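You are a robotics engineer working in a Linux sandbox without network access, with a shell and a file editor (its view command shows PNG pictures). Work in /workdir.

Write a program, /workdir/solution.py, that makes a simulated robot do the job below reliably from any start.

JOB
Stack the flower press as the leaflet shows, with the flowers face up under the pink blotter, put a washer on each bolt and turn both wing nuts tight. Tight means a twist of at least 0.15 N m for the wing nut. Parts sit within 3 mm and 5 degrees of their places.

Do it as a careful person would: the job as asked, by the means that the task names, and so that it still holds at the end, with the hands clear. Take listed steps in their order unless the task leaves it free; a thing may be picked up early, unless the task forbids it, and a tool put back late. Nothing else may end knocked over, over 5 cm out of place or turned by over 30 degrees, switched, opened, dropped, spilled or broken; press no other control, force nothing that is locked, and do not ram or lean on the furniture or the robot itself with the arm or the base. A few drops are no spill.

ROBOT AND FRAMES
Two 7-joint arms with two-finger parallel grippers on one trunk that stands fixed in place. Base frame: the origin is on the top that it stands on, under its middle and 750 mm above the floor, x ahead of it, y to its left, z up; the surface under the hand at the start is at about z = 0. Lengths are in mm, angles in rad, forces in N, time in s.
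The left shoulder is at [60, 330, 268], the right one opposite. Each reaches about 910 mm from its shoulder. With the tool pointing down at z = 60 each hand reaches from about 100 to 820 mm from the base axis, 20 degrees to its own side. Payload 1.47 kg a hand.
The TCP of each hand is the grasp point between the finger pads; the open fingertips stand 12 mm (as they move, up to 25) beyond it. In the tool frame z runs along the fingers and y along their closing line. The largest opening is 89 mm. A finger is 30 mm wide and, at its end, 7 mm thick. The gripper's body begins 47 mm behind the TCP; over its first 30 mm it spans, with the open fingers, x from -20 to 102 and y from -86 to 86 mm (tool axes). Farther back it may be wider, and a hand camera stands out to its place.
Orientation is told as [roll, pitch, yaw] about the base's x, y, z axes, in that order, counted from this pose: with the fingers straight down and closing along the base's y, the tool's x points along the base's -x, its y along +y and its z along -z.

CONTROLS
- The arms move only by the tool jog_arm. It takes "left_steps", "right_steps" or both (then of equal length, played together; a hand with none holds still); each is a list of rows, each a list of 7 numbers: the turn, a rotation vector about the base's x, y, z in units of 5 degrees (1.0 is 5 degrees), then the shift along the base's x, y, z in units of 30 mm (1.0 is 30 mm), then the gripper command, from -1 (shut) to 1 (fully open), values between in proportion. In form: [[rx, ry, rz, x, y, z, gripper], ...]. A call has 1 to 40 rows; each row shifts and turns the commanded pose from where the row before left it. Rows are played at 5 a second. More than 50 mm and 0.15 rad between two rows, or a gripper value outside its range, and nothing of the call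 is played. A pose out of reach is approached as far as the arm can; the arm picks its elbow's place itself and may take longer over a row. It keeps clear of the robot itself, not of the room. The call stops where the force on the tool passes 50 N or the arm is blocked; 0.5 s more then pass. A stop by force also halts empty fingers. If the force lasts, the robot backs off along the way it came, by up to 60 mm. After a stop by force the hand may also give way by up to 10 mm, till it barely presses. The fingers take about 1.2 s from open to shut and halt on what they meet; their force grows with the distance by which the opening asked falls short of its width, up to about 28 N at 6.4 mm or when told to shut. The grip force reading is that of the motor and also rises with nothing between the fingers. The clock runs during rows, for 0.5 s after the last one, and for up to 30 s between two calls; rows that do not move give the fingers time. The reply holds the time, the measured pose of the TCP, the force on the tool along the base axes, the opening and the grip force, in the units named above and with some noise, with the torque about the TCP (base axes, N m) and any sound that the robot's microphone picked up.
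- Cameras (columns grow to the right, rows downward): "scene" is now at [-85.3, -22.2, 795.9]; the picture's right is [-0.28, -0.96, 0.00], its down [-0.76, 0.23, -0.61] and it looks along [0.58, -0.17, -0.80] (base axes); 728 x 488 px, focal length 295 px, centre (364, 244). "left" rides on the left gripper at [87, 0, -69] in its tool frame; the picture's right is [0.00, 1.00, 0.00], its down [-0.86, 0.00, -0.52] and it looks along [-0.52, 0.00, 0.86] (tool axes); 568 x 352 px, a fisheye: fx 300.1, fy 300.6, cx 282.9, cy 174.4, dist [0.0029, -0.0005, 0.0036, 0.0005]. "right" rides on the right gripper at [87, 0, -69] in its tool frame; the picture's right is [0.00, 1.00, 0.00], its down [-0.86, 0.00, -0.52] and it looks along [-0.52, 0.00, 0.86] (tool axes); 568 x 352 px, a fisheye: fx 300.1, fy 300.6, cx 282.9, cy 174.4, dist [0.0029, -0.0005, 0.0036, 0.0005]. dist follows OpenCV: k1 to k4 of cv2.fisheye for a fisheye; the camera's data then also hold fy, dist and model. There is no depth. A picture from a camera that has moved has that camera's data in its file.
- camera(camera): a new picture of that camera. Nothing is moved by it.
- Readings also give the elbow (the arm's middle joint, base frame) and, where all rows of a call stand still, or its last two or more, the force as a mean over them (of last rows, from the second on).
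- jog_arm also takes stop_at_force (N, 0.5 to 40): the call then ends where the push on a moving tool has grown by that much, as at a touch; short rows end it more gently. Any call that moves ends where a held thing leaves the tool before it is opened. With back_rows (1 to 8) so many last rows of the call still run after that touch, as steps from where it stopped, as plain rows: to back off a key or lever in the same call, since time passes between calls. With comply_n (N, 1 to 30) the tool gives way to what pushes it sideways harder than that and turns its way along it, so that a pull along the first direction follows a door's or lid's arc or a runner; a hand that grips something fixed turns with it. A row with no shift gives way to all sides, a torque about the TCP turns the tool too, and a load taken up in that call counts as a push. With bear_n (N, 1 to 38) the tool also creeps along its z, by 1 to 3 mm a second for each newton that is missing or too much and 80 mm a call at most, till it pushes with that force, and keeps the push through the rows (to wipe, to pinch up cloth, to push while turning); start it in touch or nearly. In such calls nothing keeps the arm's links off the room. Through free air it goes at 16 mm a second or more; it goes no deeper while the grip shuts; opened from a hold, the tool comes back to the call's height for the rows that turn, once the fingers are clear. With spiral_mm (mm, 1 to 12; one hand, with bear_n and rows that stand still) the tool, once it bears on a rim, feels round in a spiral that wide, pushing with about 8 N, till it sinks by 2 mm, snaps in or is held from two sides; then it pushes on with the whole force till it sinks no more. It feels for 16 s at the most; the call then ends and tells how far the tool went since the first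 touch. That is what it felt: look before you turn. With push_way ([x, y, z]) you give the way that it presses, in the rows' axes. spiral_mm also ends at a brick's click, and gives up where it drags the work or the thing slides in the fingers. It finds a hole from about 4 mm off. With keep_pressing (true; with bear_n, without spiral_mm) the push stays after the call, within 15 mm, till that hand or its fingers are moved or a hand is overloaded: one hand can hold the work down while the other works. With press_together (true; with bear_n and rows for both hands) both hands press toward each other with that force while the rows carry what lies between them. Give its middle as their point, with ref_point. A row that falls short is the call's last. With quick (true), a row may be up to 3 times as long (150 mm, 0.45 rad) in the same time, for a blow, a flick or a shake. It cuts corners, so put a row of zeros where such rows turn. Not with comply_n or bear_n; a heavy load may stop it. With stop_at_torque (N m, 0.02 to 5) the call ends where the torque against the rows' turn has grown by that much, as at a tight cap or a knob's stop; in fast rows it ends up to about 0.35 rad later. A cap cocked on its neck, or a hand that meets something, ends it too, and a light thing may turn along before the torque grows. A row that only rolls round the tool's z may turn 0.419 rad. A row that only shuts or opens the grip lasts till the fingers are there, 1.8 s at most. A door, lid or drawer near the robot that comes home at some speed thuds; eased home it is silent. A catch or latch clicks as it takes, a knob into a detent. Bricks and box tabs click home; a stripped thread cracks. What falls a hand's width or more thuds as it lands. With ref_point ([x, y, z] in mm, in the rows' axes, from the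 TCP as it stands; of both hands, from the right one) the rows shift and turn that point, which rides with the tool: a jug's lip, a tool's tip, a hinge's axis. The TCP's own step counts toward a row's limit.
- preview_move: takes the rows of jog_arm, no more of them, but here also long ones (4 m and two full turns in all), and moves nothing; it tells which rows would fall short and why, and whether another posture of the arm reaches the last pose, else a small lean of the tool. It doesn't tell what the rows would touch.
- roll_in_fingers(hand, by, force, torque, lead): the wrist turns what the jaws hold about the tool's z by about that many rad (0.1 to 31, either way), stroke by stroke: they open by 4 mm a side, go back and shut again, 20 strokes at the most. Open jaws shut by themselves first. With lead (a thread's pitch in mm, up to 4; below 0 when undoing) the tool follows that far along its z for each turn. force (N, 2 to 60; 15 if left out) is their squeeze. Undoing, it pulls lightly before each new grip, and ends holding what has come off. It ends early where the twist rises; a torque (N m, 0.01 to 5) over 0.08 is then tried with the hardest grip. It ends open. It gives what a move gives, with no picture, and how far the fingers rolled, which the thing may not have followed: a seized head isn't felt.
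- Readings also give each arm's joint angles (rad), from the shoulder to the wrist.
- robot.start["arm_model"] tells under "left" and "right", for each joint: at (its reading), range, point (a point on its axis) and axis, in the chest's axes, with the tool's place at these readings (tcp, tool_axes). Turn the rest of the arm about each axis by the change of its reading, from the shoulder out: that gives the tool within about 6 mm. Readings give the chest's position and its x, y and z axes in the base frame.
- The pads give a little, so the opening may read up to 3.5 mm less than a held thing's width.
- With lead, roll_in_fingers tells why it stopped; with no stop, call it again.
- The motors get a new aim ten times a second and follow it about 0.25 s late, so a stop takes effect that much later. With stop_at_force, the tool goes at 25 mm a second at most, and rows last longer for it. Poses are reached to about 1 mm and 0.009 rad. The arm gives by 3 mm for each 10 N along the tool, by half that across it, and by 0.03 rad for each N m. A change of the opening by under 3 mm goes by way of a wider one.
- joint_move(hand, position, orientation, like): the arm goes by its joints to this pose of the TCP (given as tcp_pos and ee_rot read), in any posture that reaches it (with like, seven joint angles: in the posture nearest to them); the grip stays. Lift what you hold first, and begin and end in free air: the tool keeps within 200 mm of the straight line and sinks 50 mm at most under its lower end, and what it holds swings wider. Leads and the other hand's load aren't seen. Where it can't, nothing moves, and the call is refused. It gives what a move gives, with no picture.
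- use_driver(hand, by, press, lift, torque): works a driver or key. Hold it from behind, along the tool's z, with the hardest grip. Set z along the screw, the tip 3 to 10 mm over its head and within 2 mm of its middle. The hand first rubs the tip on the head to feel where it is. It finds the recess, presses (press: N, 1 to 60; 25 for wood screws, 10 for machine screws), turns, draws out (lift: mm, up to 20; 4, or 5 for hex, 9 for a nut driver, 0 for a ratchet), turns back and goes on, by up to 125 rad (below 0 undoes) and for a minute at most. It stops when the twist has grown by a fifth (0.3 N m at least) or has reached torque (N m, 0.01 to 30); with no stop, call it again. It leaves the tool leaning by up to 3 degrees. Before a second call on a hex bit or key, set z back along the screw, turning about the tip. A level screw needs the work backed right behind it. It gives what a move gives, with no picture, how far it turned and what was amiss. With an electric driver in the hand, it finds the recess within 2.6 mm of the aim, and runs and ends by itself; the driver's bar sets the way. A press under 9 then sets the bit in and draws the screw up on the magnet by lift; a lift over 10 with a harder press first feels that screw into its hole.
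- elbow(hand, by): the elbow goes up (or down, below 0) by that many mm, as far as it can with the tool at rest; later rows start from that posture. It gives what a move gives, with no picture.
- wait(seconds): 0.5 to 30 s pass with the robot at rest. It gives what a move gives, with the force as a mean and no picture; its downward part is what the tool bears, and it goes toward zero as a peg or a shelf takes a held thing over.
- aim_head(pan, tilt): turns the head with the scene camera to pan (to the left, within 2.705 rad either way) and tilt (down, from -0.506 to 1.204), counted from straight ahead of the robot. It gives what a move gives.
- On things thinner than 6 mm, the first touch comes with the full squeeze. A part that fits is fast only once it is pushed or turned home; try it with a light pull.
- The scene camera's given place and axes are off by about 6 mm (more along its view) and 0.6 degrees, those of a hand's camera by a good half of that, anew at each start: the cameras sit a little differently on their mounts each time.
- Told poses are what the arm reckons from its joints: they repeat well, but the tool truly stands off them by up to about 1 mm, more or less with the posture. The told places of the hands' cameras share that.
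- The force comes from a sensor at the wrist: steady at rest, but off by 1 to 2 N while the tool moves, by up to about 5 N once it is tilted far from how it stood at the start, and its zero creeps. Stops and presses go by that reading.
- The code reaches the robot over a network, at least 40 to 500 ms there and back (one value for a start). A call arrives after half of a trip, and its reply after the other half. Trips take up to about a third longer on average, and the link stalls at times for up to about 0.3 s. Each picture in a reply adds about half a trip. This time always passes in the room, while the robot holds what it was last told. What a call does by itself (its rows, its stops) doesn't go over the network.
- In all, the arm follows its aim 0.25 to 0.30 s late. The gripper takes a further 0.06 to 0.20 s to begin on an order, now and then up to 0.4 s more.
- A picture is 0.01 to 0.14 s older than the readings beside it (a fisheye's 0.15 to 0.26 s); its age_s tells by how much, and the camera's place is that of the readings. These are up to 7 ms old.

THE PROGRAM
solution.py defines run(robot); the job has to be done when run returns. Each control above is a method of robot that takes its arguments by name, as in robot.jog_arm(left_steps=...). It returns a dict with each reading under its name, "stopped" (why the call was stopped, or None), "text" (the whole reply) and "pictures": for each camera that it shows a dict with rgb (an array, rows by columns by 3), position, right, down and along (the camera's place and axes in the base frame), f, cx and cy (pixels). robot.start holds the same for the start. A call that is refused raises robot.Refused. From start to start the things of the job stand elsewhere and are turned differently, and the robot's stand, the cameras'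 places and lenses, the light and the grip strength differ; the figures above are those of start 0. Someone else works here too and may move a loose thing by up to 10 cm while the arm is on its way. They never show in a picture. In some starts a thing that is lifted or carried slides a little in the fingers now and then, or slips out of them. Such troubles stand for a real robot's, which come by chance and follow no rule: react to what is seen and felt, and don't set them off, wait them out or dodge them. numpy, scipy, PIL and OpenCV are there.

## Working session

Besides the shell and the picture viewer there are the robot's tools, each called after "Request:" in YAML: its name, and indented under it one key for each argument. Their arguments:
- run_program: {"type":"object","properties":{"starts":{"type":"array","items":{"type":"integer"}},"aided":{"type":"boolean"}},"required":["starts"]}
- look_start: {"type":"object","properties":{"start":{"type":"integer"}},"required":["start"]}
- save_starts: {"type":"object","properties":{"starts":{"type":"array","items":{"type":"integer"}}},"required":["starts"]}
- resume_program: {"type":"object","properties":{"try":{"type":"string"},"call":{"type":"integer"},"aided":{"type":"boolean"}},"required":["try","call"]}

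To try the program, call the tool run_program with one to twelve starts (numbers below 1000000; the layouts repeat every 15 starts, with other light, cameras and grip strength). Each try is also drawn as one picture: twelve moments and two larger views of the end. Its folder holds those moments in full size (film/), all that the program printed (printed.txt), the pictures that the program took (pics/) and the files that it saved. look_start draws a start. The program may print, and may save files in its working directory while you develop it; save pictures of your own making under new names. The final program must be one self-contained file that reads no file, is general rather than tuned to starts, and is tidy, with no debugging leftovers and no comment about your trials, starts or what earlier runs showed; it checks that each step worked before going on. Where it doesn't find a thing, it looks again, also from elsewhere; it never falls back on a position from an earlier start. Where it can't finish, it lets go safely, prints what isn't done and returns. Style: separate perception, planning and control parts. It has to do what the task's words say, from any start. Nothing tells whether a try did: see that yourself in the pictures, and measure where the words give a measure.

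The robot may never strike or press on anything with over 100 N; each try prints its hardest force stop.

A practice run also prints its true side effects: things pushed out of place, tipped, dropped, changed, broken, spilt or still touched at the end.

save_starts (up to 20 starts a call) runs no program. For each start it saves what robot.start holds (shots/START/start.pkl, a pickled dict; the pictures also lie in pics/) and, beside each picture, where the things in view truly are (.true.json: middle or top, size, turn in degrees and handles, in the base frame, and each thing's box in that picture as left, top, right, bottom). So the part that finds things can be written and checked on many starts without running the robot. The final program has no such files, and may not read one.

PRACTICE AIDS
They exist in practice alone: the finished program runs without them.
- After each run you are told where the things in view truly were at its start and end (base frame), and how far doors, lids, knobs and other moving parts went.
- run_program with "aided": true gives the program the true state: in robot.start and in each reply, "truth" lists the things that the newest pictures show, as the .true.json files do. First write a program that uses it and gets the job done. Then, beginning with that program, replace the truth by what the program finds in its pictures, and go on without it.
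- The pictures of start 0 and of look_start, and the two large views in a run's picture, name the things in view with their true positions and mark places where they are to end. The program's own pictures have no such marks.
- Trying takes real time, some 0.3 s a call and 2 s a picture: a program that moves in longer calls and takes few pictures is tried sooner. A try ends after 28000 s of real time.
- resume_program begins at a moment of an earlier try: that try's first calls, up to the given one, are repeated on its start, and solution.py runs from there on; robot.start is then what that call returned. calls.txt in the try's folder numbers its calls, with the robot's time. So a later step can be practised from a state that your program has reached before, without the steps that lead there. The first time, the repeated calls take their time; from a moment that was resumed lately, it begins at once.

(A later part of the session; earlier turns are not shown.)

```bash
cd /workdir; cat src/30_plan.py
```

```text
# ======================================================================================================================
# Planning
# ======================================================================================================================

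SHOULDER = np.array([60.0, 330.0])
CAMERA_PLACE = np.array([-87.0, 0.0, 69.0])
FOREARM, WRIST_OFFSET, WRIST_HEIGHT, FARTHEST_ELBOW = 351.0, 76.0, 247.0, (135.0, 533.0)
ARM_REACH, WRIST_SPREAD = 700.0, 480.0
WRIST_RANGE, MAX_TILT, MAX_INWARD_LEAN = np.radians([150, 60, 32])
APPROACH, GROUND_GAP, FINGERTIPS = 24.0, 0.7, (15.0, 7.0)
TIPPING = np.radians(35)
WORK_PLACE = (-30.0, 0.0)
THREADING_TURN = np.radians(250)


def middle_yaw(side, pose):
    """The yaw at which the wrist of this arm (1 left, -1 right) is in the middle of its range."""
    x, y = pose[:2, 3] - SHOULDER * (1, side)
    return side * np.pi + float(np.arctan2(y, x))


def coordinates(side, pose):
    """Position, roll, pitch and yaw, with the yaw counted so that a straight way stays in the wrist's range."""
    roll, pitch, yaw = Rotation.from_matrix(pose[:3, :3]).as_euler("xyz")
    middle = middle_yaw(side, pose)
    return np.concatenate([pose[:3, 3], [roll, pitch, middle + wrap(yaw - middle)]])


def unfolding(side, pose):
    """How far a hand has to shift away from its shoulder, lest the upper arm lean back against the wall."""
    wrist = carry(pose, (0, 0, WRIST_HEIGHT))
    outward = wrist[:2] - SHOULDER * (1, side)
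    behind, height = FARTHEST_ELBOW
    least = np.sqrt(max(FOREARM ** 2 - (height - wrist[2]) ** 2, 0)) - behind + WRIST_OFFSET
    return unit(outward) * max(least - np.linalg.norm(outward), 0)


def strain(side, pose):
    """A cost for an awkward pose of the hand; infinite where the arm is not to go."""
    twist = abs(wrap(yaw_of(pose) - middle_yaw(side, pose)))
    wrist = carry(pose, (0, 0, WRIST_HEIGHT))[:2]
    outward = wrist - SHOULDER * (1, side)
    stretch = np.linalg.norm(outward)
    if twist > WRIST_RANGE or stretch > ARM_REACH or tilt_of(pose) > MAX_TILT + 1e-3 or abs(wrist[1]) > WRIST_SPREAD:
        return np.inf
    if -pose[:2, 2] @ outward / stretch > np.sin(MAX_INWARD_LEAN) or unfolding(side, pose @ frame(z=APPROACH)).any():
        return np.inf
    return 0.5 * twist ** 2 + 0.05 * max(stretch - 640, 0) + 3 * tilt_of(pose)


def camera_pose(x, y, z, pitch=np.radians(22), yaw=np.pi):
    """The pose of a hand whose camera is at this place; unless told otherwise, on the side away from the robot."""
    return frame(x, y, z, pitch=pitch, yaw=yaw) @ frame(*-CAMERA_PLACE)


def survey_poses(side, second_round):
    if second_round:
        return [camera_pose(450, side * 330, 280), camera_pose(345, side * 150, 280, 0.0, -side * np.pi / 2)]
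    return [camera_pose(490, side * y, 330) for y in (270, 70)]


def close_poses(side, part, screen):
    """Two poses from which a hand sees a part past its fingers and past the screen."""
    ahead, aside, height = (8, 50, 140) if part.is_board else (20, 40, 112)
    body = part.points()

    def cost(pose):
        hidden = screen.hides(carry(pose, CAMERA_PLACE), body).mean() if screen else 0
        return 10 * max(hidden - 0.1, 0) + abs(wrap(yaw_of(pose) - np.pi)) + 0.1 * min(strain(side, pose), 5)

    poses = sorted((frame(*part.pose[:2, 3], height, yaw=np.pi + turn) @ frame(ahead, way * aside)
                    for turn in np.radians([0, -45, 45, -90, 90]) for way in (-1, 1)), key=cost)
    eyes = [carry(pose, CAMERA_PLACE) for pose in poses]
    return [poses[0], next(pose for pose, eye in zip(poses, eyes) if np.linalg.norm(eye - eyes[0]) > 55)]


def calibration_poses(side, plate):
    """Views of a plate from three sides and two heights."""
    across = wrap(yaw_of(plate) - np.pi / 2, np.pi)
    return [frame(*plate[:2, 3], z, yaw=across + side * quarters * np.pi / 2) @ frame(ahead, aside)
            for quarters, z, ahead, aside in ((1, 150, 0, 0), (1, 95, 0, 55), (1, 95, 0, -55), (2, 92, 20, 0), (3, 92, 0, 0))]


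def lies_on_rails(part, mat):
    place = carry(inverse(mat), part.pose[:3, 3])[:2]
    return part.kind in PLATES and np.linalg.norm(place - np.array(PLATE_SEATS), axis=1).min() < 14


class Obstacles:
    """The things of a scene as a cloud of points."""

    def __init__(self, scene, without=None):
        self.mat = scene.mat
        half = np.array(MAT_SIZE) / 2
        rim = box_points((-half[0], -half[1], MAT_TOP), (half[0], half[1], MAT_TOP))
        fixed = [rim[np.any(np.abs(rim[:, :2]) == half[:2], 1)]] + [box_points(*box) for box in MAT_FIXTURES]
        things = [carry(scene.mat, np.concatenate(fixed))]
        things += [part.points() for part in [scene.press, *scene.parts] if part is not None and part is not without]
        self.top = max(points[:, 2].max() for points in things)
        if scene.leaflet is not None:
            reach = LEAFLET_WIDTH / 2 + 12
            things.append(carry(scene.leaflet, box_points((4, -reach, 0), (4, reach, LEAFLET_LENGTH), 9)))
        self.points = np.unique(np.concatenate(things), axis=0)

    def ground(self, points):
        on_mat = np.all(np.abs(carry(inverse(self.mat), points)[..., :2]) < np.array(MAT_SIZE[:2]) / 2 + 1, -1)
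        return np.where(on_mat, MAT_TOP, 0.0)

    def over_ground(self, pose, boxes):
        corners = carry(pose, np.concatenate([box_corners(*box) for box in boxes]))
        return float(np.min(corners[:, 2] - self.ground(corners)))

    def clearance(self, pose, boxes, enough, above=-1.0):
        """The distance from the boxes to the nearest point higher than `above`, counted up to `enough`."""
        local = (self.points[self.points[:, 2] > above] - pose[:3, 3]) @ pose[:3, :3]
        low, high = np.array(boxes, float).transpose(1, 0, 2)
        near = local[np.all((local > low.min(0) - enough) & (local < high.max(0) + enough), 1)][:, None]
        gaps = np.linalg.norm(np.maximum(np.maximum(low - near, near - high), 0), axis=2)
        return float(gaps.min(initial=enough))


def cheapest(options, further_cost, count=6):
    """The best few of (cost, option) pairs, with a further cost that is worked out only where it can matter."""
    best = []
    for cost, option in sorted(options, key=lambda pair: pair[0]):
        if cost == np.inf or (len(best) == count and cost > best[-1][0]):
            break
        total = cost + further_cost(option)
        if total < np.inf:
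            best = sorted(best + [(total, option)], key=lambda pair: pair[0])[:count]
    return best


def crowding(clearance, least, enough):
    return np.inf if clearance < least else 20 * ((enough - clearance) / enough) ** 2


@dataclass
class Grip:
    """A place for the pads on a part: a frame between them, with y along their closing line.

    The fingertips should pass its origin by `depth`; their closing line may be off by up to the angle `slip`.
    """
    cost: float
    pose: np.ndarray
    width: float
    depth: float
    least_depth: float
    slip: float


@dataclass
class Grasp:
    """A pose of the hand in the part's frame. `on_ground`: the fingertips go down as far as the ground lets them."""
    pose: np.ndarray
    width: float
    opening: float
    on_ground: bool
    square: bool


def grips_of(kind):
    """A nut is taken by its wing tips, its hub or the faces of a wing; other parts across their width."""
    length, width, height = SIZES[kind]
    if kind == "nut":
        return [Grip(0, frame(z=12, yaw=np.pi / 2), length, 9.0, 0.8, 0.36),
                Grip(14, frame(z=6), 2 * HUB_RADIUS, 5.0, 2.4, 0.3),
                *(Grip(12, frame(end * 12.5, 0, 12.5), WING_THICKNESS, 5.0, 1.5, 0.0) for end in ENDS)]
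    if kind == "washer":
        return [Grip(0, frame(z=height, yaw=yaw), width, height + 5, 2.4, 0.5) for yaw in np.arange(12) * np.pi / 12]
    depth = height - 2 if kind == "base" else height + 6
    return [Grip(abs(x) / 3, frame(x, 0, height), width, depth, 2.4, 0.33)
            for x in (0, -12, 12, -24, 24, -38, 38, -52, 52)]


def hand_turns(grip):
    """Ways to turn the hand on a grip: closing along it or level, and leaning about that line by various angles."""
    across, up = grip.pose[:3, 1], grip.pose[:3, 2]
    if up[2] > 0.9999:
        leans = np.radians([0] if grip.width > 40 else [0, -15, 15, -30, 30])
        return [(grip.pose @ frame(pitch=lean))[:3, :3] for lean in leans]
    turns = []
    for line in [across] + ([unit(across * (1, 1, 0))] if 0.1 < abs(across[2]) < np.sin(grip.slip) else []):
        ahead = unit(np.cross(line, UP))
        upright = np.stack([ahead, line, np.cross(ahead, line)], 1)
        leans = [np.arctan2(up @ ahead, up @ upright[:, 2]), *np.radians(np.arange(-60, 61, 15))]
        turns += [upright @ frame(pitch=lean)[:3, :3] for lean in leans]
    return turns


def meets_grip_first(body, pose, width):
    """Whether no point of the body stands in the way of pads that close to this width."""
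    x, y, z = carry(inverse(pose), body).T
    return not np.any((np.abs(x) < 16) & (z > -finger_length(width) - 1) & (np.abs(y) > width / 2 + 0.8))


def leftover_tilt(grasp_pose):
    """How far from upright a part so held must be let go; the hand can lean less toward its camera than away."""
    return max(tilt_of(grasp_pose) - np.radians(56 if grasp_pose[2, 0] < 0 else 36), 0)


def grasps_on(obstacles, side, part, grip):
    """The ways to set the hand on a grip that is given in the world's frame, as (cost, grasp)."""
    alongs = (0,) if grip.width > 40 else (0, -5, 5, -10, 10, -12.5, 12.5)
    for turn, flip, along, shallower in product(hand_turns(grip), (0, np.pi), alongs, (0, 3, 6)):
        pose = grip.pose.copy()
        pose[:3, :3] = turn
        pose = pose @ frame(along, 0, finger_length(grip.width) - grip.depth + shallower, yaw=flip)
        cost = strain(side, pose)
        if cost == np.inf:
            continue
        lift = max(GROUND_GAP - obstacles.over_ground(pose, finger_boxes(grip.width)[:2]), 0) / pose[2, 2]
        if grip.depth - shallower - lift < grip.least_depth or (shallower and lift):
            continue
        askew, slip = angle_between(turn[:, 2], grip.pose[:3, 2]), angle_between(turn[:, 1], grip.pose[:3, 1])
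        square = askew < 0.05 and grip.cost < 10 and abs(along) < 6
        cost += grip.cost + 0.5 * abs(along) + 1.2 * (shallower + lift)
        local = inverse(part.pose) @ pose @ frame(z=lift)
        if not square:
            leftover = leftover_tilt(local)
            cost += 12 + 8 * askew + 20 * slip + (45 if leftover > TIPPING else 30 * leftover)
        for extra, room in ((0, 13), (2, 9), (5, 6)):
            yield cost + extra, Grasp(local, grip.width * np.cos(slip), grip.width + room, lift > 0, square)


def is_near(pose, other):
    return apart(pose, other) < 15 and np.abs(pose - other)[:3, :3].max() < 0.35


def plan_grasps(obstacles, side, part, misses=()):
    """The best grasps of a part for one hand, as (cost, grasp), leaving out poses near those that have missed."""
    body = part.points()

    def further_cost(grasp):
        pose, boxes = part.pose @ grasp.pose, gripper_boxes(grasp.opening)
        if any(is_near(pose, miss) for miss in misses):
            return np.inf
        if obstacles.over_ground(pose, boxes[2:]) < 2 or not meets_grip_first(body, pose, grasp.width + 3 * (grasp.width > 8)):
            return np.inf
        ways = ((pose, boxes), (pose, finger_boxes(grasp.width)), (pose @ frame(z=APPROACH / 2), boxes),
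                (pose @ frame(z=APPROACH), boxes))
        return crowding(min(obstacles.clearance(*way, 5.0) for way in ways), 0.6, 5.0)

    grips = [replace(grip, pose=part.pose @ grip.pose) for grip in grips_of(part.kind)]
    return cheapest([option for grip in grips for option in grasps_on(obstacles, side, part, grip)], further_cost)


def is_wedged_by_press(scene, part, misses):
    """Whether a washer or a nut lies close by the press, and the press can be taken away from it."""
    if part.is_board or np.any(np.abs(carry(inverse(scene.press.pose), part.pose[:3, 3])[:2]) > (108, 59)):
        return False
    return any(plan_grasps(Obstacles(scene, scene.press), side, scene.press, misses) for side in (1, -1))


def outlook(obstacles, side, part, way, distance):
    """A cost for the place to which a push takes a part: how hard it is to grasp there, and what is in its way."""
    box, lowest = box_of(part.kind), part.points()[:, 2].min()
    places = [shifted(part.pose, *(way * distance * share)) for share in (0.35, 0.7, 1)]
    stays_leaning = part.is_board and tilt_of(part.pose) > 0.15
    if stays_leaning and part.pose[:3, 2] @ way > 0.7 * np.sin(tilt_of(part.pose)):
        places[-1], stays_leaning = levelled(places[-1], float(obstacles.ground(places[-1][:3, 3]))), False
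    shrunk = np.add(box[0], 1.5), np.subtract(box[1], 1.5)
    blocked = sum(obstacles.clearance(place, [shrunk], 1.0, above=lowest + 1) == 0 for place in places)
    grasps = plan_grasps(obstacles, side, replace(part, pose=places[-1]))
    room = obstacles.clearance(places[-1], [box], 30.0, above=lowest + 1)
    drops = obstacles.ground(places[-1][:3, 3]) < obstacles.ground(part.pose[:3, 3])
    if places[-1][0, 3] > max(TABLE_EDGE - 50, part.pose[0, 3]):
        return np.inf
    return min([80] + [cost for cost, _ in grasps]) + crowding(room, 0, 30.0) + 25 * (blocked + stays_leaning) + 15 * drops


def push_tracks(obstacles, side, part, way, distance):
    """Tracks on which the shut fingers, just above what is under them, meet a part: (cost, (first pose, last pose))."""
    track = frame(*part.points().mean(0)[:2], yaw=np.arctan2(way[1], way[0]))
    body, others = carry(inverse(track), part.points()), carry(inverse(track), obstacles.points)
    for quarters, aside, gap in product(range(4), (0, -6, 6, -12, 12, -20, 20, -35, 35), (2.5, 9)):
        half_length, half_width = FINGERTIPS[::-1] if quarters % 2 else FINGERTIPS
        met = body[np.abs(body[:, 1] - aside) < half_width - 2]
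        if len(met) < 10:
            continue
        edge = met[:, 0].min()
        first = track @ frame(edge - gap - half_length, aside, yaw=quarters * np.pi / 2)
        last = shifted(first, *(way * (gap + distance)))
        under = ((np.abs(others[:, 1] - aside) < half_width + 1) & (others[:, 0] < edge + distance + 1)
                 & (others[:, 0] > edge - gap - 2 * half_length - 1))
        floor = others[under, 2].max(initial=obstacles.ground(np.array([first[:3, 3], last[:3, 3]])).max())
        if met[met[:, 0] < edge + 5, 2].max() > floor + 2.5:
            first, last = (at_height(pose, floor + GROUND_GAP + finger_length(0.0)) for pose in (first, last))
            lever = max(abs(aside) + 6 - half_width, 0) / np.ptp(body[:, 1])
            yield strain(side, first) + 0.1 * abs(aside) + 80 * lever + 0.15 * distance, (first, last)


def plan_pushes(scene, side, part, misses):
    """The best pushes that bring a part to where it can be grasped, as (cost, (first pose, last pose))."""
    obstacles, everything, boxes = Obstacles(scene, part), Obstacles(scene), gripper_boxes(0.0)
    if part.is_board:
        ways = [sign * unit(part.pose[:3, axis] * (1, 1, 0)) for axis in (0, 1) for sign in (1, -1)]
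    else:
        ways = ring(8, yaw_of(scene.press.pose) - np.pi / 8, yaw_of(scene.press.pose) + np.pi * 15 / 8)
    options = []
    for way, distance in product(ways, (16, 28, 45, 62) if part.is_board else (25, 50)):
        tracks = list(push_tracks(obstacles, side, part, way, distance))
        prospect = outlook(obstacles, side, part, way, distance) if tracks else np.inf
        options += [(cost + prospect, track) for cost, track in tracks]

    def further_cost(track):
        first, last = track
        tips = first[2, 3] - finger_length(0.0)
        rooms = [everything.clearance(shifted(first, dz=up), boxes, 5.0, above=tips) for up in (0, 12, 24)]
        rooms += [obstacles.clearance(shifted(first, *shift), boxes, 5.0, above=tips)
                  for shift in np.linspace(0, last[:3, 3] - first[:3, 3], 5)]
        return crowding(min(rooms), 0.8, 5.0) + 25 * sum(is_near(first, miss) for miss in misses)

    return cheapest(options, further_cost)


def work_room(obstacles, press):
    """How crowded the room is that the hands need around a press at this pose."""
    fingers = obstacles.clearance(press, [((-95, -46, 0), (95, 46, 60))], 24.0, above=press[2, 3] + 0.5)
    cameras = obstacles.clearance(press, [((-170, -104, 118), (170, 104, 180))], 24.0)
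    return crowding(min(fingers, cameras), 0, 24.0)


def lies_fit_for_work(scene):
    """Whether the press lies flat in the middle of the mat with one end toward each arm."""
    x, y = carry(inverse(scene.mat), scene.press.pose[:3, 3])[:2]
    askew = wrap(yaw_of(scene.press.pose) - yaw_of(scene.mat) - np.pi / 2, np.pi)
    return scene.press.lies_flat() and -100 < x < -10 and abs(y) < 45 and abs(askew) < 0.2


def resting_places(obstacles, scene, load, start):
    """Where a part may be put down, as (cost, pose): the press where it is built, a plate on rails, others on the mat."""
    if load.kind == "base":
        places = [(0.04 * np.hypot(x - WORK_PLACE[0], y - WORK_PLACE[1]), scene.mat @ frame(x, y, MAT_TOP, yaw=np.pi / 2))
                  for x in range(-90, -14, 5) for y in range(-30, 31, 10)]
        places = [(cost + work_room(obstacles, pose), pose) for cost, pose in places]
        return [(cost, pose @ frame(yaw=yaw)) for cost, pose in places for yaw in (0, np.pi)]
    if load.kind in PLATES:
        spots = [scene.mat @ frame(x, y, PLATE_REST, yaw=np.pi / 2) for x, y in PLATE_SEATS]
        yaws, box = (0, np.pi), box_of(load.kind)
    else:
        spots = [scene.mat @ frame(x, y, MAT_TOP) for x in range(-75, 76, 25) for y in range(-250, 251, 25)]
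        spots = [spot for spot in spots if np.any(np.abs(carry(inverse(scene.press.pose), spot[:3, 3])[:2]) > (130, 65))]
        yaws, box = np.radians(np.arange(0, 360, 30)), ((-12, -12, 0), (12, 12, 17))
    places = [(crowding(obstacles.clearance(spot, [box], 30.0, above=spot[2, 3] + 0.5), 4, 30.0) + 0.02 * apart(spot, start), spot)
              for spot in spots]
    return [(cost, spot @ frame(yaw=yaw)) for cost, spot in sorted(places, key=lambda pair: pair[0])[:12] for yaw in yaws]


def righting_cost(obstacles, pose):
    """How hard it will be to lean a hand far over the top of a part that topples from this pose."""
    hand = frame(*pose[:2, 3], 35, pitch=MAX_TILT, yaw=np.arctan2(pose[1, 2], pose[0, 2]))
    room = obstacles.clearance(hand, gripper_boxes(45.0), 12.0)
    return min(min(strain(side, hand) for side in (1, -1)) + crowding(room, 0, 12.0), 40)


def plan_put_downs(scene, side, load, opening, start):
    """The best poses of a hand for letting go of its load, with the load as level as the hand can make it."""
    obstacles = Obstacles(scene, scene.press if load.kind == "base" else None)
    boxes = gripper_boxes(opening + 10)
    options = []
    for cost, place in resting_places(obstacles, scene, load, start):
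        level = place @ inverse(load.pose)
        for short in np.arange(0, max(tilt_of(level), 0.01), 0.08):
            pose = turned(level, place[:3, 3], unit(np.cross(level[:3, 2], UP)) * short)
            pose = shifted(pose, dz=place[2, 3] - replace(load, pose=pose @ load.pose).points()[:, 2].min())
            drop = max(GROUND_GAP - obstacles.over_ground(pose, boxes), 0)
            toppling = 70 if short > TIPPING else 30 * short
            options.append((cost + strain(side, pose) + toppling + 1.5 * drop, shifted(pose, dz=drop)))

    def further_cost(pose):
        righting = righting_cost(obstacles, pose @ load.pose) if tilt_of(pose @ load.pose) > TIPPING else 0
        return crowding(obstacles.clearance(pose, boxes, 5.0), 0.6, 5.0) + righting

    return cheapest(options, further_cost)


def plan_way(obstacles, side, start, goal, boxes):
    """Poses that lead up, across above all things and clear of the leaflet, and down."""
    corners = np.concatenate([box_corners(*box) for box in boxes])
    hanging = max(-(corners @ pose[2, :3]).min() for pose in (start, goal))
    for height in np.arange(obstacles.top + hanging + 8, 380, 15):
        ends = [at_height(pose, max(pose[2, 3], height)) for pose in (start, goal)]
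        way = np.linspace(coordinates(side, ends[0]), coordinates(side, ends[1]), 25)[1:-1]
        if all(obstacles.clearance(frame(*station), boxes, 15.0, above=obstacles.top) >= 12 for station in way):
            break
    return [*ends, goal]


def holding_pose(press, end):
    """Where a hand grips the press at this end, leaning outward so that the other hand has room at the far bolt."""
    return press.pose @ frame(yaw=0 if end > 0 else np.pi) @ frame(72, 0, 28, pitch=np.radians(60))


def threading_pose(side, press, load, end):
    """The pose of a plate (`end` 0), a washer or a nut just above the bolt tips, turned to suit the wrist."""
    point = press.bolt(end, BOLT_TOP + 3)
    if end == 0:
        poses = [frame(*point, yaw=yaw_of(press.pose) + half) for half in (0, np.pi)]
        return min(poses, key=lambda pose: strain(side, pose @ inverse(load.pose)))
    wound_up = THREADING_TURN / 2 if load.kind == "nut" else 0
    return frame(*point, yaw=middle_yaw(side, frame(*point)) + wound_up + yaw_of(load.pose))


def sighting_poses(press, target, load, end):
    """Two poses from which the camera sees the bolts past the load that is to go on them."""
    yaw = yaw_of(target @ inverse(load.pose))
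    height = press.bolt(end)[2] + 14 - load.pose[2, 3]
    if end == 0:
        near = 1 if np.cos(yaw - yaw_of(press.pose)) < 0 else -1
        return [frame(*press.bolt(way * near)[:2], height, yaw=yaw) @ frame(50, way * 45) for way in (1, -1)]
    return [frame(*press.bolt(end)[:2], height, yaw=yaw) @ frame(50, way * 25) for way in (1, -1)]
```

```bash
cd /workdir; cat src/40_hand.py; cat dev/drop.py; cat dev/devlib.py; cat dev/mk.sh
```

```text
# ======================================================================================================================
# Control: one arm with its gripper and camera
# ======================================================================================================================

TURN_UNIT, SHIFT_UNIT, FULL_OPENING, MAX_ROWS = np.radians(5), 30.0, 89.0, 40
FREE_HEIGHT = 210.0
REST_PLACE, REST_JOINTS = (400.0, 340.0, 300.0), np.radians([27, -30, -22, 131, -12, 77, 10])


class Hand:
    """Moves one hand along straight lines and keeps track of its commanded and its measured pose.

    `load` is the part between the fingers, with its pose in the hand's frame.
    """

    def __init__(self, robot, name):
        self.robot, self.name = robot, name
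        self.side = 1 if name == "left" else -1
        self.mount = np.eye(4)
        self.reply = robot.start
        self.aim = coordinates(self.side, self.pose)
        self.asked_opening = min(self.opening, FULL_OPENING)
        self.load = None
        self.resting = False

    def _reading(self, what):
        return self.reply[f"{self.name}_{what}"]

    @property
    def pose(self):
        return frame(*self._reading("tcp_pos"), *self._reading("ee_rot"))

    @property
    def opening(self):
        return float(self._reading("width"))

    @property
    def twist(self):
        """The torque with which the work resists a clockwise turn."""
        return float(self._reading("torque")[2])

    @property
    def load_pose(self):
        return self.pose @ self.load.pose

    def grips(self):
        return self.opening > self.asked_opening + 1.5

    def _stations(self, poses, step, turn):
        stations = [self.aim]
        for pose in poses:
            goal = coordinates(self.side, pose)
            way = goal - stations[-1]
            count = int(np.ceil(max(np.linalg.norm(way[:3]) / step, np.abs(way[3:]).sum() / turn, 1e-6)))
            stations += list(np.linspace(stations[-1], goal, count + 1)[1:])
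        return [station + np.pad(unfolding(self.side, frame(*station)), (0, 4)) for station in stations[1:]]

    def _rows(self, stations):
        command = float(np.clip(2 * self.asked_opening / FULL_OPENING - 1, -1, 1))
        rows = []
        for last, station in zip([self.aim, *stations], stations):
            turn = Rotation.from_euler("xyz", station[3:]) * Rotation.from_euler("xyz", last[3:]).inv()
            rows.append([*(turn.as_rotvec() / TURN_UNIT), *((station[:3] - last[:3]) / SHIFT_UNIT), command])
        return {f"{self.name}_steps": np.array(rows).tolist()}

    def _play(self, stations, **options):
        """Send one row for each station. Returns whether the stop asked for was met; any other stop is trouble."""
        self.resting = False
        for first in range(0, len(stations), MAX_ROWS):
            some = stations[first:first + MAX_ROWS]
            self.reply = self.robot.jog_arm(**self._rows(some), **options)
            stopped = self.reply["stopped"]
            self.aim = coordinates(self.side, self.pose) if stopped else some[-1].copy()
            if "bear_n" in options:
                self.aim[2] = self.pose[2, 3]
            if self.load and not self.grips():
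                kind, self.load = self.load.kind, None
                raise Trouble(f"the {kind} slipped out of the fingers")
            if stopped and not any(option.startswith("stop_at") for option in options):
                raise Trouble(f"the {self.name} hand was {stopped}")
            if stopped:
                return True
        return False

    def can_reach(self, *poses):
        stations = self._stations(poses, 150.0, 0.6)
        return "fall short" not in self.robot.preview_move(**self._rows(stations))["text"]

    def move(self, *poses, step=35.0, turn=0.14, rest=2, **options):
        """Go through the poses in steps of at most this length and turn. Returns whether a stop asked for was met."""
        stations = self._stations(poses, step, turn)
        if self._play(stations + stations[-1:] * rest, **options):
            return True
        if np.linalg.norm(self.pose[:3, 3] - self.aim[:3]) > 10:
            self.aim = coordinates(self.side, self.pose)
            raise Trouble(f"the {self.name} hand did not get to its place")
        return False

    def settle(self, pose, tolerance=0.45, tries=3):
        """Correct the commanded pose till the measured one agrees with this one."""
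        for _ in range(tries):
            miss = coordinates(self.side, pose) - coordinates(self.side, self.pose)
            if np.hypot(*miss[:2]) < tolerance and abs(miss[5]) * BOLT_X < 1.5 * tolerance:
                return
            miss[3:5] = 0
            self._play([self.aim + 0.8 * miss])

    def advance(self, distance, force, step, way=-UP):
        """Go straight on till the push has grown by `force`. Returns whether something was touched."""
        return self.move(shifted(frame(*self.aim), *(way * distance)), step=step, rest=0, stop_at_force=force)

    def lift(self, distance, step=15.0):
        self.move(shifted(frame(*self.aim), dz=distance), step=step, rest=0)

    def turn_about(self, point, angle, step, **options):
        """Turn about the vertical through a point. Returns whether a stop asked for was met."""
        angles = np.linspace(0, angle, int(np.ceil(abs(angle) / step)) + 1)[1:]
        start = frame(*self.aim)
        return self.move(*(turned(start, point, UP * angle) for angle in angles), turn=2 * step, rest=0, **options)

    def set_opening(self, opening):
        self.asked_opening = opening
        self._play([self.aim] * 2)

    def release(self, room=12.0):
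        self.load = None
        self.set_opening(min(self.opening + room, FULL_OPENING))

    def pause(self):
        self.reply = self.robot.wait(seconds=0.5)

    def park(self):
        """Go up, then by the joints to the side, in a posture that keeps shoulder and elbow off the things around."""
        if self.resting:
            return
        if self.aim[2] < FREE_HEIGHT - 10:
            self.lift(FREE_HEIGHT - self.aim[2], step=25.0)
        x, y, z = REST_PLACE
        self.reply = self.robot.joint_move(hand=self.name, position=[x, self.side * y, z],
                                           orientation=[0, 0, self.side * np.pi], like=REST_JOINTS.tolist())
        self.aim = coordinates(self.side, self.pose)
        self.resting = True

    def look(self, screen=None):
        self.reply = {**self.reply, **self.robot.camera(camera=self.name)}
        view = View(self.reply["pictures"][self.name], self.mount)
        view.hide(self.pose, finger_boxes(self.opening), margin=4)
        view.clear[-22:] = 0
        view.screen = screen
        return view

# ---- drop test: let parts fall at random points of their way; no tightening ----
import random, zlib
RNG=random.Random(); STEP=[None]; PLAN={}
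DROPS={'washer':(1,2),'nut':(2,2),'base':(0,0,0,1)}; PLATE_DROPS=(0,0,0,0,1)
ATTEMPTS=24
def print(*a): dprint('##',*a)
_p2=Hand._play
def _ddrop(self,stations,**o):
    who=callers(3)
    if self.load and not o and len(stations)>3 and ('sight_bolts' in who or 'thread' in who[:1] or (self.load.kind=='base' and 'put_down' in who[:1])):
        key=STEP[0]
        if key not in PLAN: PLAN[key]=[RNG.choice([0,0,1,2]) if self.load.kind!='base' else 0 for _ in range(RNG.choice(DROPS.get(self.load.kind,PLATE_DROPS)))]
        if PLAN[key] and (self.load.kind=='base')==('base' in key):
            if PLAN[key][0]==0:
                PLAN[key].pop(0); k=RNG.randint(1,len(stations)-2)
                _p2(self,stations[:k]); keep=self.asked_opening; kind=self.load.kind; self.load=None
                dprint('  DROP',kind,P(self.pose))
                self.asked_opening=self.opening+5; _p2(self,stations[k:k+2]); self.asked_opening=keep
                raise Trouble(f'TEST the {kind} was let fall')
            PLAN[key][0]-=1
    return _p2(self,stations,**o)
Hand._play=_ddrop
_a2=Job.attempt
def _dattempt2(self,name,action):
    STEP[0]=name
    if name.startswith(('tight','trying')): return True
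    return _a2(self,name,action)
Job.attempt=_dattempt2
_r2=run
def run(robot):
    RNG.seed(zlib.crc32(np.asarray(robot.start['pictures']['scene']['rgb']).tobytes())); _r2(robot)


# ---------------- development only ----------------
import pickle, time, sys, traceback, builtins
LOG=[]; OUT=open('out.txt','w'); T0=time.time()
def dprint(*a): builtins.print(*a,file=OUT,flush=True)
def print(*a): dprint('##',*a); builtins.print(*a)
def P(T):
    if T is None: return 'None'
    e=np.degrees(Rotation.from_matrix(T[:3,:3]).as_euler('xyz'))
    return '(%.1f %.1f %.1f | %.1f %.1f %.1f)'%(*T[:3,3],*e)
def callers(n=4):
    f=sys._getframe(2); names=[]
    while f and len(names)<n:
        if not f.f_code.co_name.startswith(('_d','<','move')): names.append(f.f_code.co_name)
        f=f.f_back
    return names
_look=Hand.look
def _dlook(self,*a):
    v=_look(self,*a); v.index=len(LOG)
    LOG.append(dict(pic=self.reply['pictures'][self.name],hand=self.name,mount=self.mount.copy(),pose=self.pose,opening=self.opening,truth=self.reply.get('truth'),who=callers(),t=self.reply['time_s'],load=self.load and (self.load.kind,self.load.pose.copy())))
    dprint(f'   pic {v.index} {self.name} {LOG[-1]["who"][:2]}')
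    return v
Hand.look=_dlook
_play=Hand._play
NCALL=[0]
def _dplay(self,stations,**o):
    try: return _play(self,stations,**o)
    finally:
        r=self.reply
        extra=[l[:120] for l in r['text'].split('\n') if 'joints allow' not in l and not l.startswith(('left_','right_','time_s','chest','head','stopped'))]
        dprint('   . %.0f %s n%d %s w%.1f/%.1f F%s Tz%.2f J1 %.0f ey %.0f %s %s %s %s'%(r['time_s'],self.name[0],len(stations),P(self.pose),self.opening,self.asked_opening,np.round(r[self.name+'_ft_force'],1).tolist(),self.twist,np.degrees(r[self.name+'_joint angles'][0]),r[self.name+'_elbow'][1],callers(2),o or '',(r['stopped'] or '')[:90],extra or ''))
Hand._play=_dplay
def show(x):
    if isinstance(x,Press): return 'PRESS %s L%d w%s n%s s%.2f'%(P(x.pose),x.layers,sorted(x.washers),sorted(x.nuts),x.score)
    if isinstance(x,Part): return '%s %s s%.2f'%(x.kind,P(x.pose),x.score)
    if isinstance(x,Scene): return 'mat %s leaf %s\n      '%(P(x.mat),P(x.leaflet))+'\n      '.join(show(p) for p in [x.press]+x.parts)
    if isinstance(x,Grasp): return 'grasp %s w%.0f o%.0f g%d sq%d'%(P(x.pose),x.width,x.opening,x.on_ground,x.square)
    if isinstance(x,np.ndarray) and x.shape==(4,4): return P(x)
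    if isinstance(x,(list,tuple)): return '['+', '.join(show(y) for y in x[:3])+']'
    if isinstance(x,float): return '%.2f'%x
    return str(x)
CALLS=[]
def trace(name):
    f=globals()[name]
    def _dg(*a,**k):
        t=time.process_time()
        import copy
        CALLS.append((name,[[v.index for v in x] if isinstance(x,list) and x and isinstance(x[0],View) else x.index if isinstance(x,View) else dump(x) for x in a]))
        r=f(*a,**k); dprint(' >',name,'#%d'%(len(CALLS)-1),show(r),'cpu %.1f'%(time.process_time()-t)); return r
    globals()[name]=_dg
def dump(x):
    if isinstance(x,Part): return ('Part',type(x).__name__,{k:(v.copy() if isinstance(v,np.ndarray) else v) for k,v in vars(x).items()})
    if isinstance(x,Scene): return ('Scene',x.mat,x.leaflet,dump(x.press),[dump(p) for p in x.parts])
    if isinstance(x,(np.ndarray,int,float,str,tuple)) or x is None: return x
    return None
for _n in 'read_scene fit_part fit_held fit_bolts read_press fit_seated_nut calibrate_mount plan_grasps plan_pushes plan_put_downs'.split(): trace(_n)
_attempt=Job.attempt
def _dattempt(self,name,action):
    dprint('=====',name,'t',max(h.reply['time_s'] for h in self.hands.values()),'real %.0f'%(time.time()-T0))
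    return _attempt(self,name,action)
Job.attempt=_dattempt
def save_log():
    for l in LOG:
        if not isinstance(l['pic']['rgb'],bytes): l['pic']={**l['pic'],'rgb':cv2.imencode('.png',np.asarray(l['pic']['rgb']))[1].tobytes()}
    pickle.dump(LOG,open('log.pkl','wb')); pickle.dump(CALLS,open('calls.pkl','wb'))
_run=run
def run(robot):
    try: _run(robot)
    except Exception: dprint(traceback.format_exc()); raise
    finally: save_log(); dprint('real %.0f'%(time.time()-T0))
#!/bin/sh
cd /workdir && cat src/*.py dev/devlib.py $1 > solution.py && python -m py_compile solution.py && python -m pyflakes solution.py 2>/dev/null | head
```

```bash
cd /workdir; cat src/50_job.py
```

```text
# ======================================================================================================================
# Control: the job
# ======================================================================================================================

ATTEMPTS = 16
SQUEEZE = {"base": 7.0, "top": 7.0, "nut": 6.0}
LIGHT_SQUEEZE = 4.5
FORK_OPENING, CLEAR_OF_WINGS = 13.5, 42.0
TIGHT, MAX_STROKES = 0.33, 26
SIDE_NAMES = {1: "left", -1: "right"}


class Job:
    def __init__(self, robot):
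        self.robot = robot
        self.hands = {side: Hand(robot, name) for side, name in SIDE_NAMES.items()}
        self.scene = None
        self.doubts, self.misses = [], []

    # ---- Getting about ----

    def obstacles(self, hand):
        carries_press = hand.load is not None and hand.load.kind == "base"
        return Obstacles(self.scene, self.scene.press if carries_press else None)

    def way_to(self, hand, goal):
        boxes = gripper_boxes(hand.asked_opening)
        if hand.load:
            points = hand.load.points()
            boxes.append((points.min(0), points.max(0)))
        return plan_way(self.obstacles(hand), hand.side, frame(*hand.aim), goal, boxes)

    def travel(self, hand, goal):
        hand.move(*self.way_to(hand, goal))

    def take(self, side):
        """The hand of this side in its rest posture, with the other one out of its way."""
        for hand in (self.hands[-side], self.hands[side]):
            hand.park()
        return self.hands[side]

    def take_nearer(self, pose):
        return self.take(1 if pose[1, 3] > 0 else -1)

    # ---- Looking ----

    def views_from_above(self, side, second_round=False):
        hand = self.take(side)
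        hand.asked_opening = 0.0
        views = []
        for pose in survey_poses(side, second_round):
            hand.move(pose)
            views.append(hand.look())
        return views

    def survey(self):
        """Look over the table, and once more from other places if a part of the kit is missing."""
        views, before = [], self.scene
        for thorough in (False, True):
            views += [view for side in (-1, 1) for view in self.views_from_above(side, thorough)]
            self.scene = read_scene(views, before, thorough)
            if self.scene and self.scene.holds_whole_kit():
                return
        if self.scene is None:
            raise Trouble("the mat is not in view")

    def screen_for(self, part):
        """The press, where it may hide a part."""
        return None if part.kind == "base" else self.scene.press

    def close_views(self, hand, part):
        hand.asked_opening = 0.0
        views, screen = [], self.screen_for(part)
        for pose in sorted(close_poses(hand.side, part, screen), key=lambda pose: apart(pose, hand.pose)):
            self.travel(hand, pose)
            views.append(hand.look(screen))
        return views

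    def see_press(self, hand):
        """Bring the press's pose and state up to date. Returns whether it was seen."""
        press = replace(self.scene.press, pose=facing_as(self.scene.press.pose, LEFTWARD), sure=False)
        found = read_press(self.close_views(hand, press), press)
        self.scene.press = found or press
        return found is not None

    def calibrate(self, side):
        """Find out how this hand's camera sits, from several views of a plate on its rails."""
        if self.scene is None:
            self.survey()
        plates = [part for part in find_boards(self.views_from_above(side), [PLATE_REST + 4])
                  if lies_on_rails(part, self.scene.mat)]
        if not plates:
            raise Trouble("no plate is seen on its rails")
        hand = self.hands[side]
        plate = min(plates, key=lambda part: apart(part.pose, frame(520, side * 250)) + self.doubt(part))
        fits = []
        for pose in calibration_poses(side, plate.pose):
            self.travel(hand, pose)
            fits.append(fit_level_plate(hand.look(), replace(plate, pose=fits[0].pose) if fits else plate))
        mount, pose, miss = calibrate_mount(fits, PLATE_REST)
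        if min(fit.support for fit in fits) < 0.55 or miss > 0.45 or not lies_on_rails(replace(plate, pose=pose), self.scene.mat):
            self.doubts.append(plate.pose)
            raise Trouble("the views of the plate do not agree")
        hand.mount = mount

    def doubt(self, part):
        """A cost for a part at a place where a closer look has failed before."""
        return 1000 * sum(apart(part.pose, pose) < 15 for pose in self.doubts)

    def choose(self, kind, point):
        """The loose part of this kind that lies nearest to a point; a plate that is off its rails comes first."""
        parts = [part for part in self.scene.parts if part.kind == kind]
        if not parts:
            raise Trouble(f"no {kind} is to be seen")
        return min(parts, key=lambda part: apart(part.pose, frame(*point)) + self.doubt(part)
                   + 300 * lies_on_rails(part, self.scene.mat))

    def follow_load(self, hand, view):
        """Bring the load's pose in the fingers up to date. Returns how far it has moved there, or None."""
        found = fit_held(view, replace(hand.load, pose=hand.load_pose), hand.pose)
        if found is None:
            return None
        ends = np.array([(-1, 0, 0), (1, 0, 0)]) * SIZES[found.kind][0] / 2
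        moved = np.linalg.norm(carry(found.pose, ends) - carry(hand.load_pose, ends), axis=1).max()
        hand.load.pose = inverse(hand.pose) @ found.pose
        return moved

    # ---- Picking up and putting down ----

    def pick_up(self, part):
        """Returns the hand that holds the part and whether the part sits square in it."""
        hand = self.take_nearer(part.pose)
        found = fit_part(self.close_views(hand, part), part)
        if found is None:
            self.doubts.append(part.pose)
            raise Trouble(f"the {part.kind} is not where it was seen")
        part.pose = found.pose
        obstacles = Obstacles(self.scene, part)
        plans = [(cost + (0 if side == hand.side else 5), side, grasp)
                 for side in SIDE_NAMES for cost, grasp in plan_grasps(obstacles, side, part, self.misses)]
        for _, side, grasp in sorted(plans, key=lambda plan: plan[0]):
            hand, goal = hand if side == hand.side else self.take(side), part.pose @ grasp.pose
            hand.asked_opening = grasp.opening
            way = self.way_to(hand, goal @ frame(z=APPROACH))
            if hand.can_reach(*way, goal):
                hand.move(*way)
                self.close_on(hand, part, grasp)
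                return hand, grasp.square
        if is_wedged_by_press(self.scene, part, self.misses):
            self.move_press()
        else:
            self.push(hand, part)
        raise Trouble(f"the fingers had no room at the {part.kind}")

    def push(self, hand, part):
        """Push a part with the shut fingers to where it can be grasped."""
        plans = [(cost + (0 if side == hand.side else 5), side, track)
                 for side in SIDE_NAMES for cost, track in plan_pushes(self.scene, side, part, self.misses)]
        for _, side, (first, last) in sorted(plans, key=lambda plan: plan[0]):
            hand = hand if side == hand.side else self.take(side)
            hand.asked_opening = 0.0
            way = self.way_to(hand, shifted(first, dz=APPROACH))
            if not hand.can_reach(*way, first, last):
                continue
            self.misses.append(first)
            hand.move(*way)
            hand.settle(way[-1])
            touched = hand.advance(APPROACH - 3, 3.0, 3.0) or hand.advance(5, 2.0, 0.8)
            if hand.pose[2, 3] < first[2, 3] + 2.5:
                hand.lift(1.0 if touched else 2.0)
                shift = last[:3, 3] - first[:3, 3]
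                hand.advance(np.linalg.norm(shift), 6.0, 3.0, unit(shift))
                hand.advance(2, 6.0, 2.0, -unit(shift))
            return

    def last_look(self, hand, part):
        """The pose of a part as seen from just above it, unless it is hidden from there."""
        view, turn = hand.look(self.screen_for(part)), 1e-5 if part.kind == "washer" else 0.03
        if not part.is_board and view.sees(part.points()).mean() < 0.4:
            return part.pose
        fit = fit_outline([view], part.outline, part.pose, level_slack(1.5, turn), (6, 3, 2.5, 2))
        if fit.support < 0.45:
            raise Trouble(f"the {part.kind} has moved")
        return fit.pose

    def close_on(self, hand, part, grasp):
        """From just above a part: go down, grip and lift."""
        pose = self.last_look(hand, part)
        goal = pose @ grasp.pose
        down = -goal[:3, 2]
        hand.settle(goal @ frame(z=APPROACH))
        self.misses.append(goal)
        if not hand.advance(APPROACH - (4 if grasp.on_ground else 0), 4.0, 3.0, down) and grasp.on_ground:
            hand.advance(9, 2.5, 0.8, down)
        if grasp.on_ground and abs(goal[2, 1]) > 0.15:
            hand.lift(1.5)
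            hand.set_opening(grasp.width + 3.5)
            hand.advance(9, 2.5, 0.8, down)
        if (goal[:3, 3] - hand.pose[:3, 3]) @ down > 2.5:
            raise Trouble(f"a finger met something on its way to the {part.kind}")
        if grasp.on_ground:
            hand.lift(max(finger_length(grasp.width) - finger_length(hand.opening), 0) + 0.2)
        hand.set_opening(max(grasp.width - SQUEEZE.get(part.kind, LIGHT_SQUEEZE), 0))
        if not hand.grips():
            raise Trouble(f"the fingers missed the {part.kind}")
        self.misses.pop()
        held = inverse(hand.pose) @ pose
        hand.load = replace(part, pose=shifted(held, dy=-carry(held, (0, 0, SIZES[part.kind][2] / 2))[1] * grasp.square))
        self.scene.parts = [other for other in self.scene.parts if other is not part]
        hand.lift(10, step=3.0)

    def put_down(self, hand):
        """Lay the load on a free place."""
        load = hand.load
        for _, goal in plan_put_downs(self.scene, hand.side, load, hand.opening, hand.load_pose):
            way = self.way_to(hand, shifted(goal, dz=10))
            if hand.can_reach(*way, goal):
                break
        else:
            raise Trouble(f"there is no place to put the {load.kind}")
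        hand.move(*way, step=25.0)
        hand.advance(12, 3.0, 1.2)
        laid = replace(load, pose=levelled(hand.load_pose, PLATE_REST if load.kind in PLATES else MAT_TOP))
        hand.release(10)
        if load.kind == "base":
            self.scene.press = laid
        else:
            self.scene.parts.append(laid)
        hand.move(frame(*hand.aim) @ frame(z=APPROACH), step=8.0, rest=0)

    def fetch(self, kind, point):
        """Pick up a part so that it sits square in the fingers, if need be by laying it straight first."""
        for _ in range(4):
            hand, square = self.pick_up(self.choose(kind, point))
            hand.lift(25)
            seen = self.follow_load(hand, hand.look()) is not None
            if square and seen and tilt_of(hand.load.pose) < 0.2:
                return hand
            self.put_down(hand)
        raise Trouble(f"the {kind} does not sit square in the fingers")

    # ---- Building the press ----

    def place_base(self):
        self.survey()
        if self.scene.press is None:
            raise Trouble("the base is not to be seen")
        if not lies_fit_for_work(self.scene) or work_room(Obstacles(self.scene, self.scene.press), self.scene.press.pose) > 5:
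            self.move_press()
        elif not self.see_press(self.take_nearer(self.scene.press.pose)):
            raise Trouble("the base is not where it was seen")

    def move_press(self):
        hand, _ = self.pick_up(self.scene.press)
        self.put_down(hand)
        if not (self.see_press(hand) and lies_fit_for_work(self.scene)):
            raise Trouble("the base does not lie where it was put")

    def ready_press(self):
        if not lies_fit_for_work(self.scene):
            self.move_press()
        return self.scene.press

    def sight_bolts(self, hand, end):
        """Measure the bolts and the load with the same camera. Returns the load's pose just above the tips."""
        press, views = self.scene.press, []
        for pose in sighting_poses(press, threading_pose(hand.side, press, hand.load, end), hand.load, end):
            self.travel(hand, pose)
            views.append(hand.look())
            if self.follow_load(hand, views[-1]) is None or tilt_of(hand.load.pose) > 0.35:
                raise Trouble(f"the {hand.load.kind} has shifted in the fingers")
            views[-1].hide(hand.load_pose, [box_of(hand.load.kind)])
        pose = fit_bolts(views, press, (end,) if end else ENDS)
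        if pose is None:
            raise Trouble("the bolts are not where they were")
        press.pose = pose
        return threading_pose(hand.side, press, hand.load, end)

    def thread(self, hand, end):
        """Lower the load onto one bolt, or onto both (`end` 0), till the tips are in its holes."""
        for offset in ((0, 0), (0, 0), (0.9, 0), (-0.9, 0), (0, 0.9), (0, -0.9)):
            target = shifted(self.sight_bolts(hand, end), *offset)
            for _ in range(3):
                goal = target @ inverse(hand.load.pose)
                hand.move(shifted(goal, dz=8), goal, step=20.0)
                hand.settle(goal)
                moved = self.follow_load(hand, hand.look())
                if moved is None or moved < 0.9:
                    break
            hand.advance(10, 2.0 if hand.load.kind == "nut" else 2.5, 0.8)
            if hand.load_pose[2, 3] < self.scene.press.bolt(end)[2] - 2.7:
                return
            hand.lift(14, step=5.0)
        raise Trouble(f"the {hand.load.kind} does not go onto the bolts")

    def lay_on_stack(self, hand, end):
        """Thread the load, take it down as far as the fingertips allow, let go and look at the press."""
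        self.thread(hand, end)
        lowest = min(hand.load_pose[2, 3], hand.pose[2, 3] - finger_length(hand.opening))
        room = lowest - self.scene.press.bolt(0, self.scene.press.height)[2] - 1.5
        if room > 0:
            hand.advance(room, 4.0, 2.5)
        hand.release()
        hand.lift(40)
        self.see_press(hand)

    def stack(self, count):
        """Bring the press to this many layers."""
        press = self.ready_press()
        if press.layers < count:
            self.lay_on_stack(self.fetch(LEAFLET_ORDER[count - 1], press.bolt(0)), 0)
        if self.scene.press.layers < count:
            raise Trouble("it does not lie flat on the stack")

    def put_washer(self, end):
        press = self.ready_press()
        if end not in press.washers:
            self.lay_on_stack(self.fetch("washer", press.bolt(end)), end)
        if end not in self.scene.press.washers:
            raise Trouble("it is not on the bolt")

    def start_nut(self, end):
        """Set a nut on the bolt and turn it, bearing lightly, till its thread has taken."""
        press = self.ready_press()
        if end not in press.nuts:
            hand = self.fetch("nut", press.bolt(end))
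            self.thread(hand, end)
            axis, hand.load = hand.load_pose[:3, 3], None
            hand.turn_about(axis, -THREADING_TURN, 0.12, bear_n=3)
            hand.release()
            hand.lift(30)
            self.see_press(hand)
        if end not in self.scene.press.nuts:
            raise Trouble("it is not on the bolt")

    # ---- Tightening ----

    def hold_press(self, hand):
        if not self.see_press(hand):
            raise Trouble("the press is not where it was")
        goal = holding_pose(self.ready_press(), hand.side)
        hand.asked_opening = 70.0
        self.travel(hand, levelled(goal, 160))
        hand.move(at_height(goal, 160), shifted(goal, dz=30))
        if hand.advance(30, 6.0, 4.0):
            raise Trouble("a finger met something beside the press")
        hand.settle(goal, 0.6, 2)
        hand.set_opening(SIZES["base"][1] - 3)
        if not hand.grips():
            raise Trouble("the fingers missed the press")

    def see_nut(self, hand, end):
        press = self.scene.press
        nut = fit_seated_nut(self.close_views(hand, Part("nut", frame(*press.bolt(end)))), press, end)
        if nut is None:
            raise Trouble("the nut is not seen on its bolt")
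        return nut

    def wind_up(self, hand, axis, zero):
        """Turn on in small steps for as long as the nut resists. Returns the twist that it bears at rest."""
        for _ in range(16):
            hand.pause()
            twist = hand.twist - zero
            if not 0.05 < twist < TIGHT:
                break
            hand.turn_about(axis, -0.04, 0.04)
        return twist

    def turn_tight(self, hand, nut):
        """Turn a nut stroke by stroke with the fingers as a fork about its wings. Returns the twist reached."""
        axis, middle = nut[:3, 3], middle_yaw(hand.side, nut)
        height = self.scene.press.bolt(0, self.scene.press.height + 7)[2] + finger_length(FORK_OPENING)
        fork = frame(*axis[:2], height, yaw=middle + np.radians(30) + wrap(yaw_of(nut) - middle - np.radians(30), np.pi))
        hand.asked_opening = CLEAR_OF_WINGS
        self.travel(hand, shifted(fork, dz=28))
        if hand.advance(28, 5.0, 4.0):
            raise Trouble("a finger met something beside the nut")
        hand.settle(fork)
        for _ in range(MAX_STROKES):
            hand.pause()
            zero = hand.twist
            hand.set_opening(FORK_OPENING)
            if hand.opening > FORK_OPENING + 8:
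                raise Trouble("the wings stand across the fingers")
            for _ in range(4):
                hand.turn_about(axis, middle - np.pi / 2 - hand.aim[5], 0.1, stop_at_torque=0.12)
                twist = self.wind_up(hand, axis, zero)
                if twist >= TIGHT:
                    return twist
                if hand.aim[5] < middle - np.radians(75):
                    break
            hand.set_opening(CLEAR_OF_WINGS)
            hand.move(frame(*fork[:3, 3], yaw=hand.aim[5] + np.radians(190)), rest=0)
        raise Trouble("the nut keeps turning freely")

    def tighten(self, end):
        """One hand holds the far end of the press while the other turns this end's nut."""
        holder, turner = self.take(-end), self.hands[end]
        self.hold_press(holder)
        twist = self.turn_tight(turner, self.see_nut(turner, end))
        turner.set_opening(CLEAR_OF_WINGS)
        turner.lift(30)
        press = self.scene.press
        gap = self.see_nut(turner, end)[2, 3] - press.bolt(end, press.foot(end))[2]
        turner.park()
        holder.release(18)
        holder.park()
        if gap > 2.2:
            raise Trouble(f"the nut binds {gap:.1f} mm above its washer")
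        print(f"The {SIDE_NAMES[end]} nut sits on its washer and bears {twist:.2f} N m.")

    def check(self):
        press_seen = self.see_press(self.take_nearer(self.scene.press.pose))
        press = self.scene.press
        if not (press_seen and press.layers == len(LEAFLET_ORDER) and len(press.washers) == len(press.nuts) == len(ENDS)):
            raise Trouble("the press does not look complete")

    # ---- The whole ----

    def let_go(self):
        """Take both hands off the work, lay down what they hold and bring them to the side."""
        for hand in sorted(self.hands.values(), key=lambda hand: tilt_of(hand.pose)):
            try:
                if hand.load is None and hand.grips() and not hand.resting:
                    hand.release()
                if hand.aim[2] < 130:
                    hand.lift(130 - hand.aim[2])
                if hand.load:
                    self.put_down(hand)
            except Trouble as trouble:
                print(f"Letting go: {trouble}.")
                self.let_go_in_place(hand)
            hand.park()

    @staticmethod
    def let_go_in_place(hand):
        if hand.load:
            hand.advance(hand.aim[2], 3.0, 3.0)
            hand.release()
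        hand.lift(max(130 - hand.aim[2], 1))

    def recover(self):
        """Start afresh from what is on the table now."""
        self.let_go()
        press = self.scene and self.scene.press
        in_place = press and self.see_press(self.take_nearer(press.pose))
        self.survey()
        if press and not in_place:
            self.see_press(self.take_nearer(self.scene.press.pose))

    def steps(self):
        steps = [(f"calibrating the {name} camera", partial(self.calibrate, side)) for side, name in SIDE_NAMES.items()]
        steps.append(("placing the base", self.place_base))
        steps += [(f"layer {count}, the {kind}", partial(self.stack, count)) for count, kind in enumerate(LEAFLET_ORDER, 1)]
        for what, action in (("the {} washer", self.put_washer), ("starting the {} nut", self.start_nut),
                             ("tightening the {} nut", self.tighten)):
            steps += [(what.format(name), partial(action, end)) for end, name in SIDE_NAMES.items()]
        return steps + [("trying the left nut again", partial(self.tighten, 1)), ("the last look", self.check)]

    def attempt(self, name, action):
        for attempt in range(ATTEMPTS):
            try:
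                if attempt:
                    self.recover()
                action()
                return True
            except (Trouble, self.robot.Refused) as trouble:
                print(f"Trouble with {name}: {trouble}.")
        return False

    def run(self):
        steps = self.steps()
        while steps and self.attempt(*steps[0]):
            steps.pop(0)
        try:
            self.let_go()
        except (Trouble, self.robot.Refused) as trouble:
            print(f"The hands are not at rest: {trouble}.")
        print("Not done: " + "; ".join(name for name, _ in steps) + "." if steps else "The press is stacked and tight.")


def run(robot):
    Job(robot).run()
```

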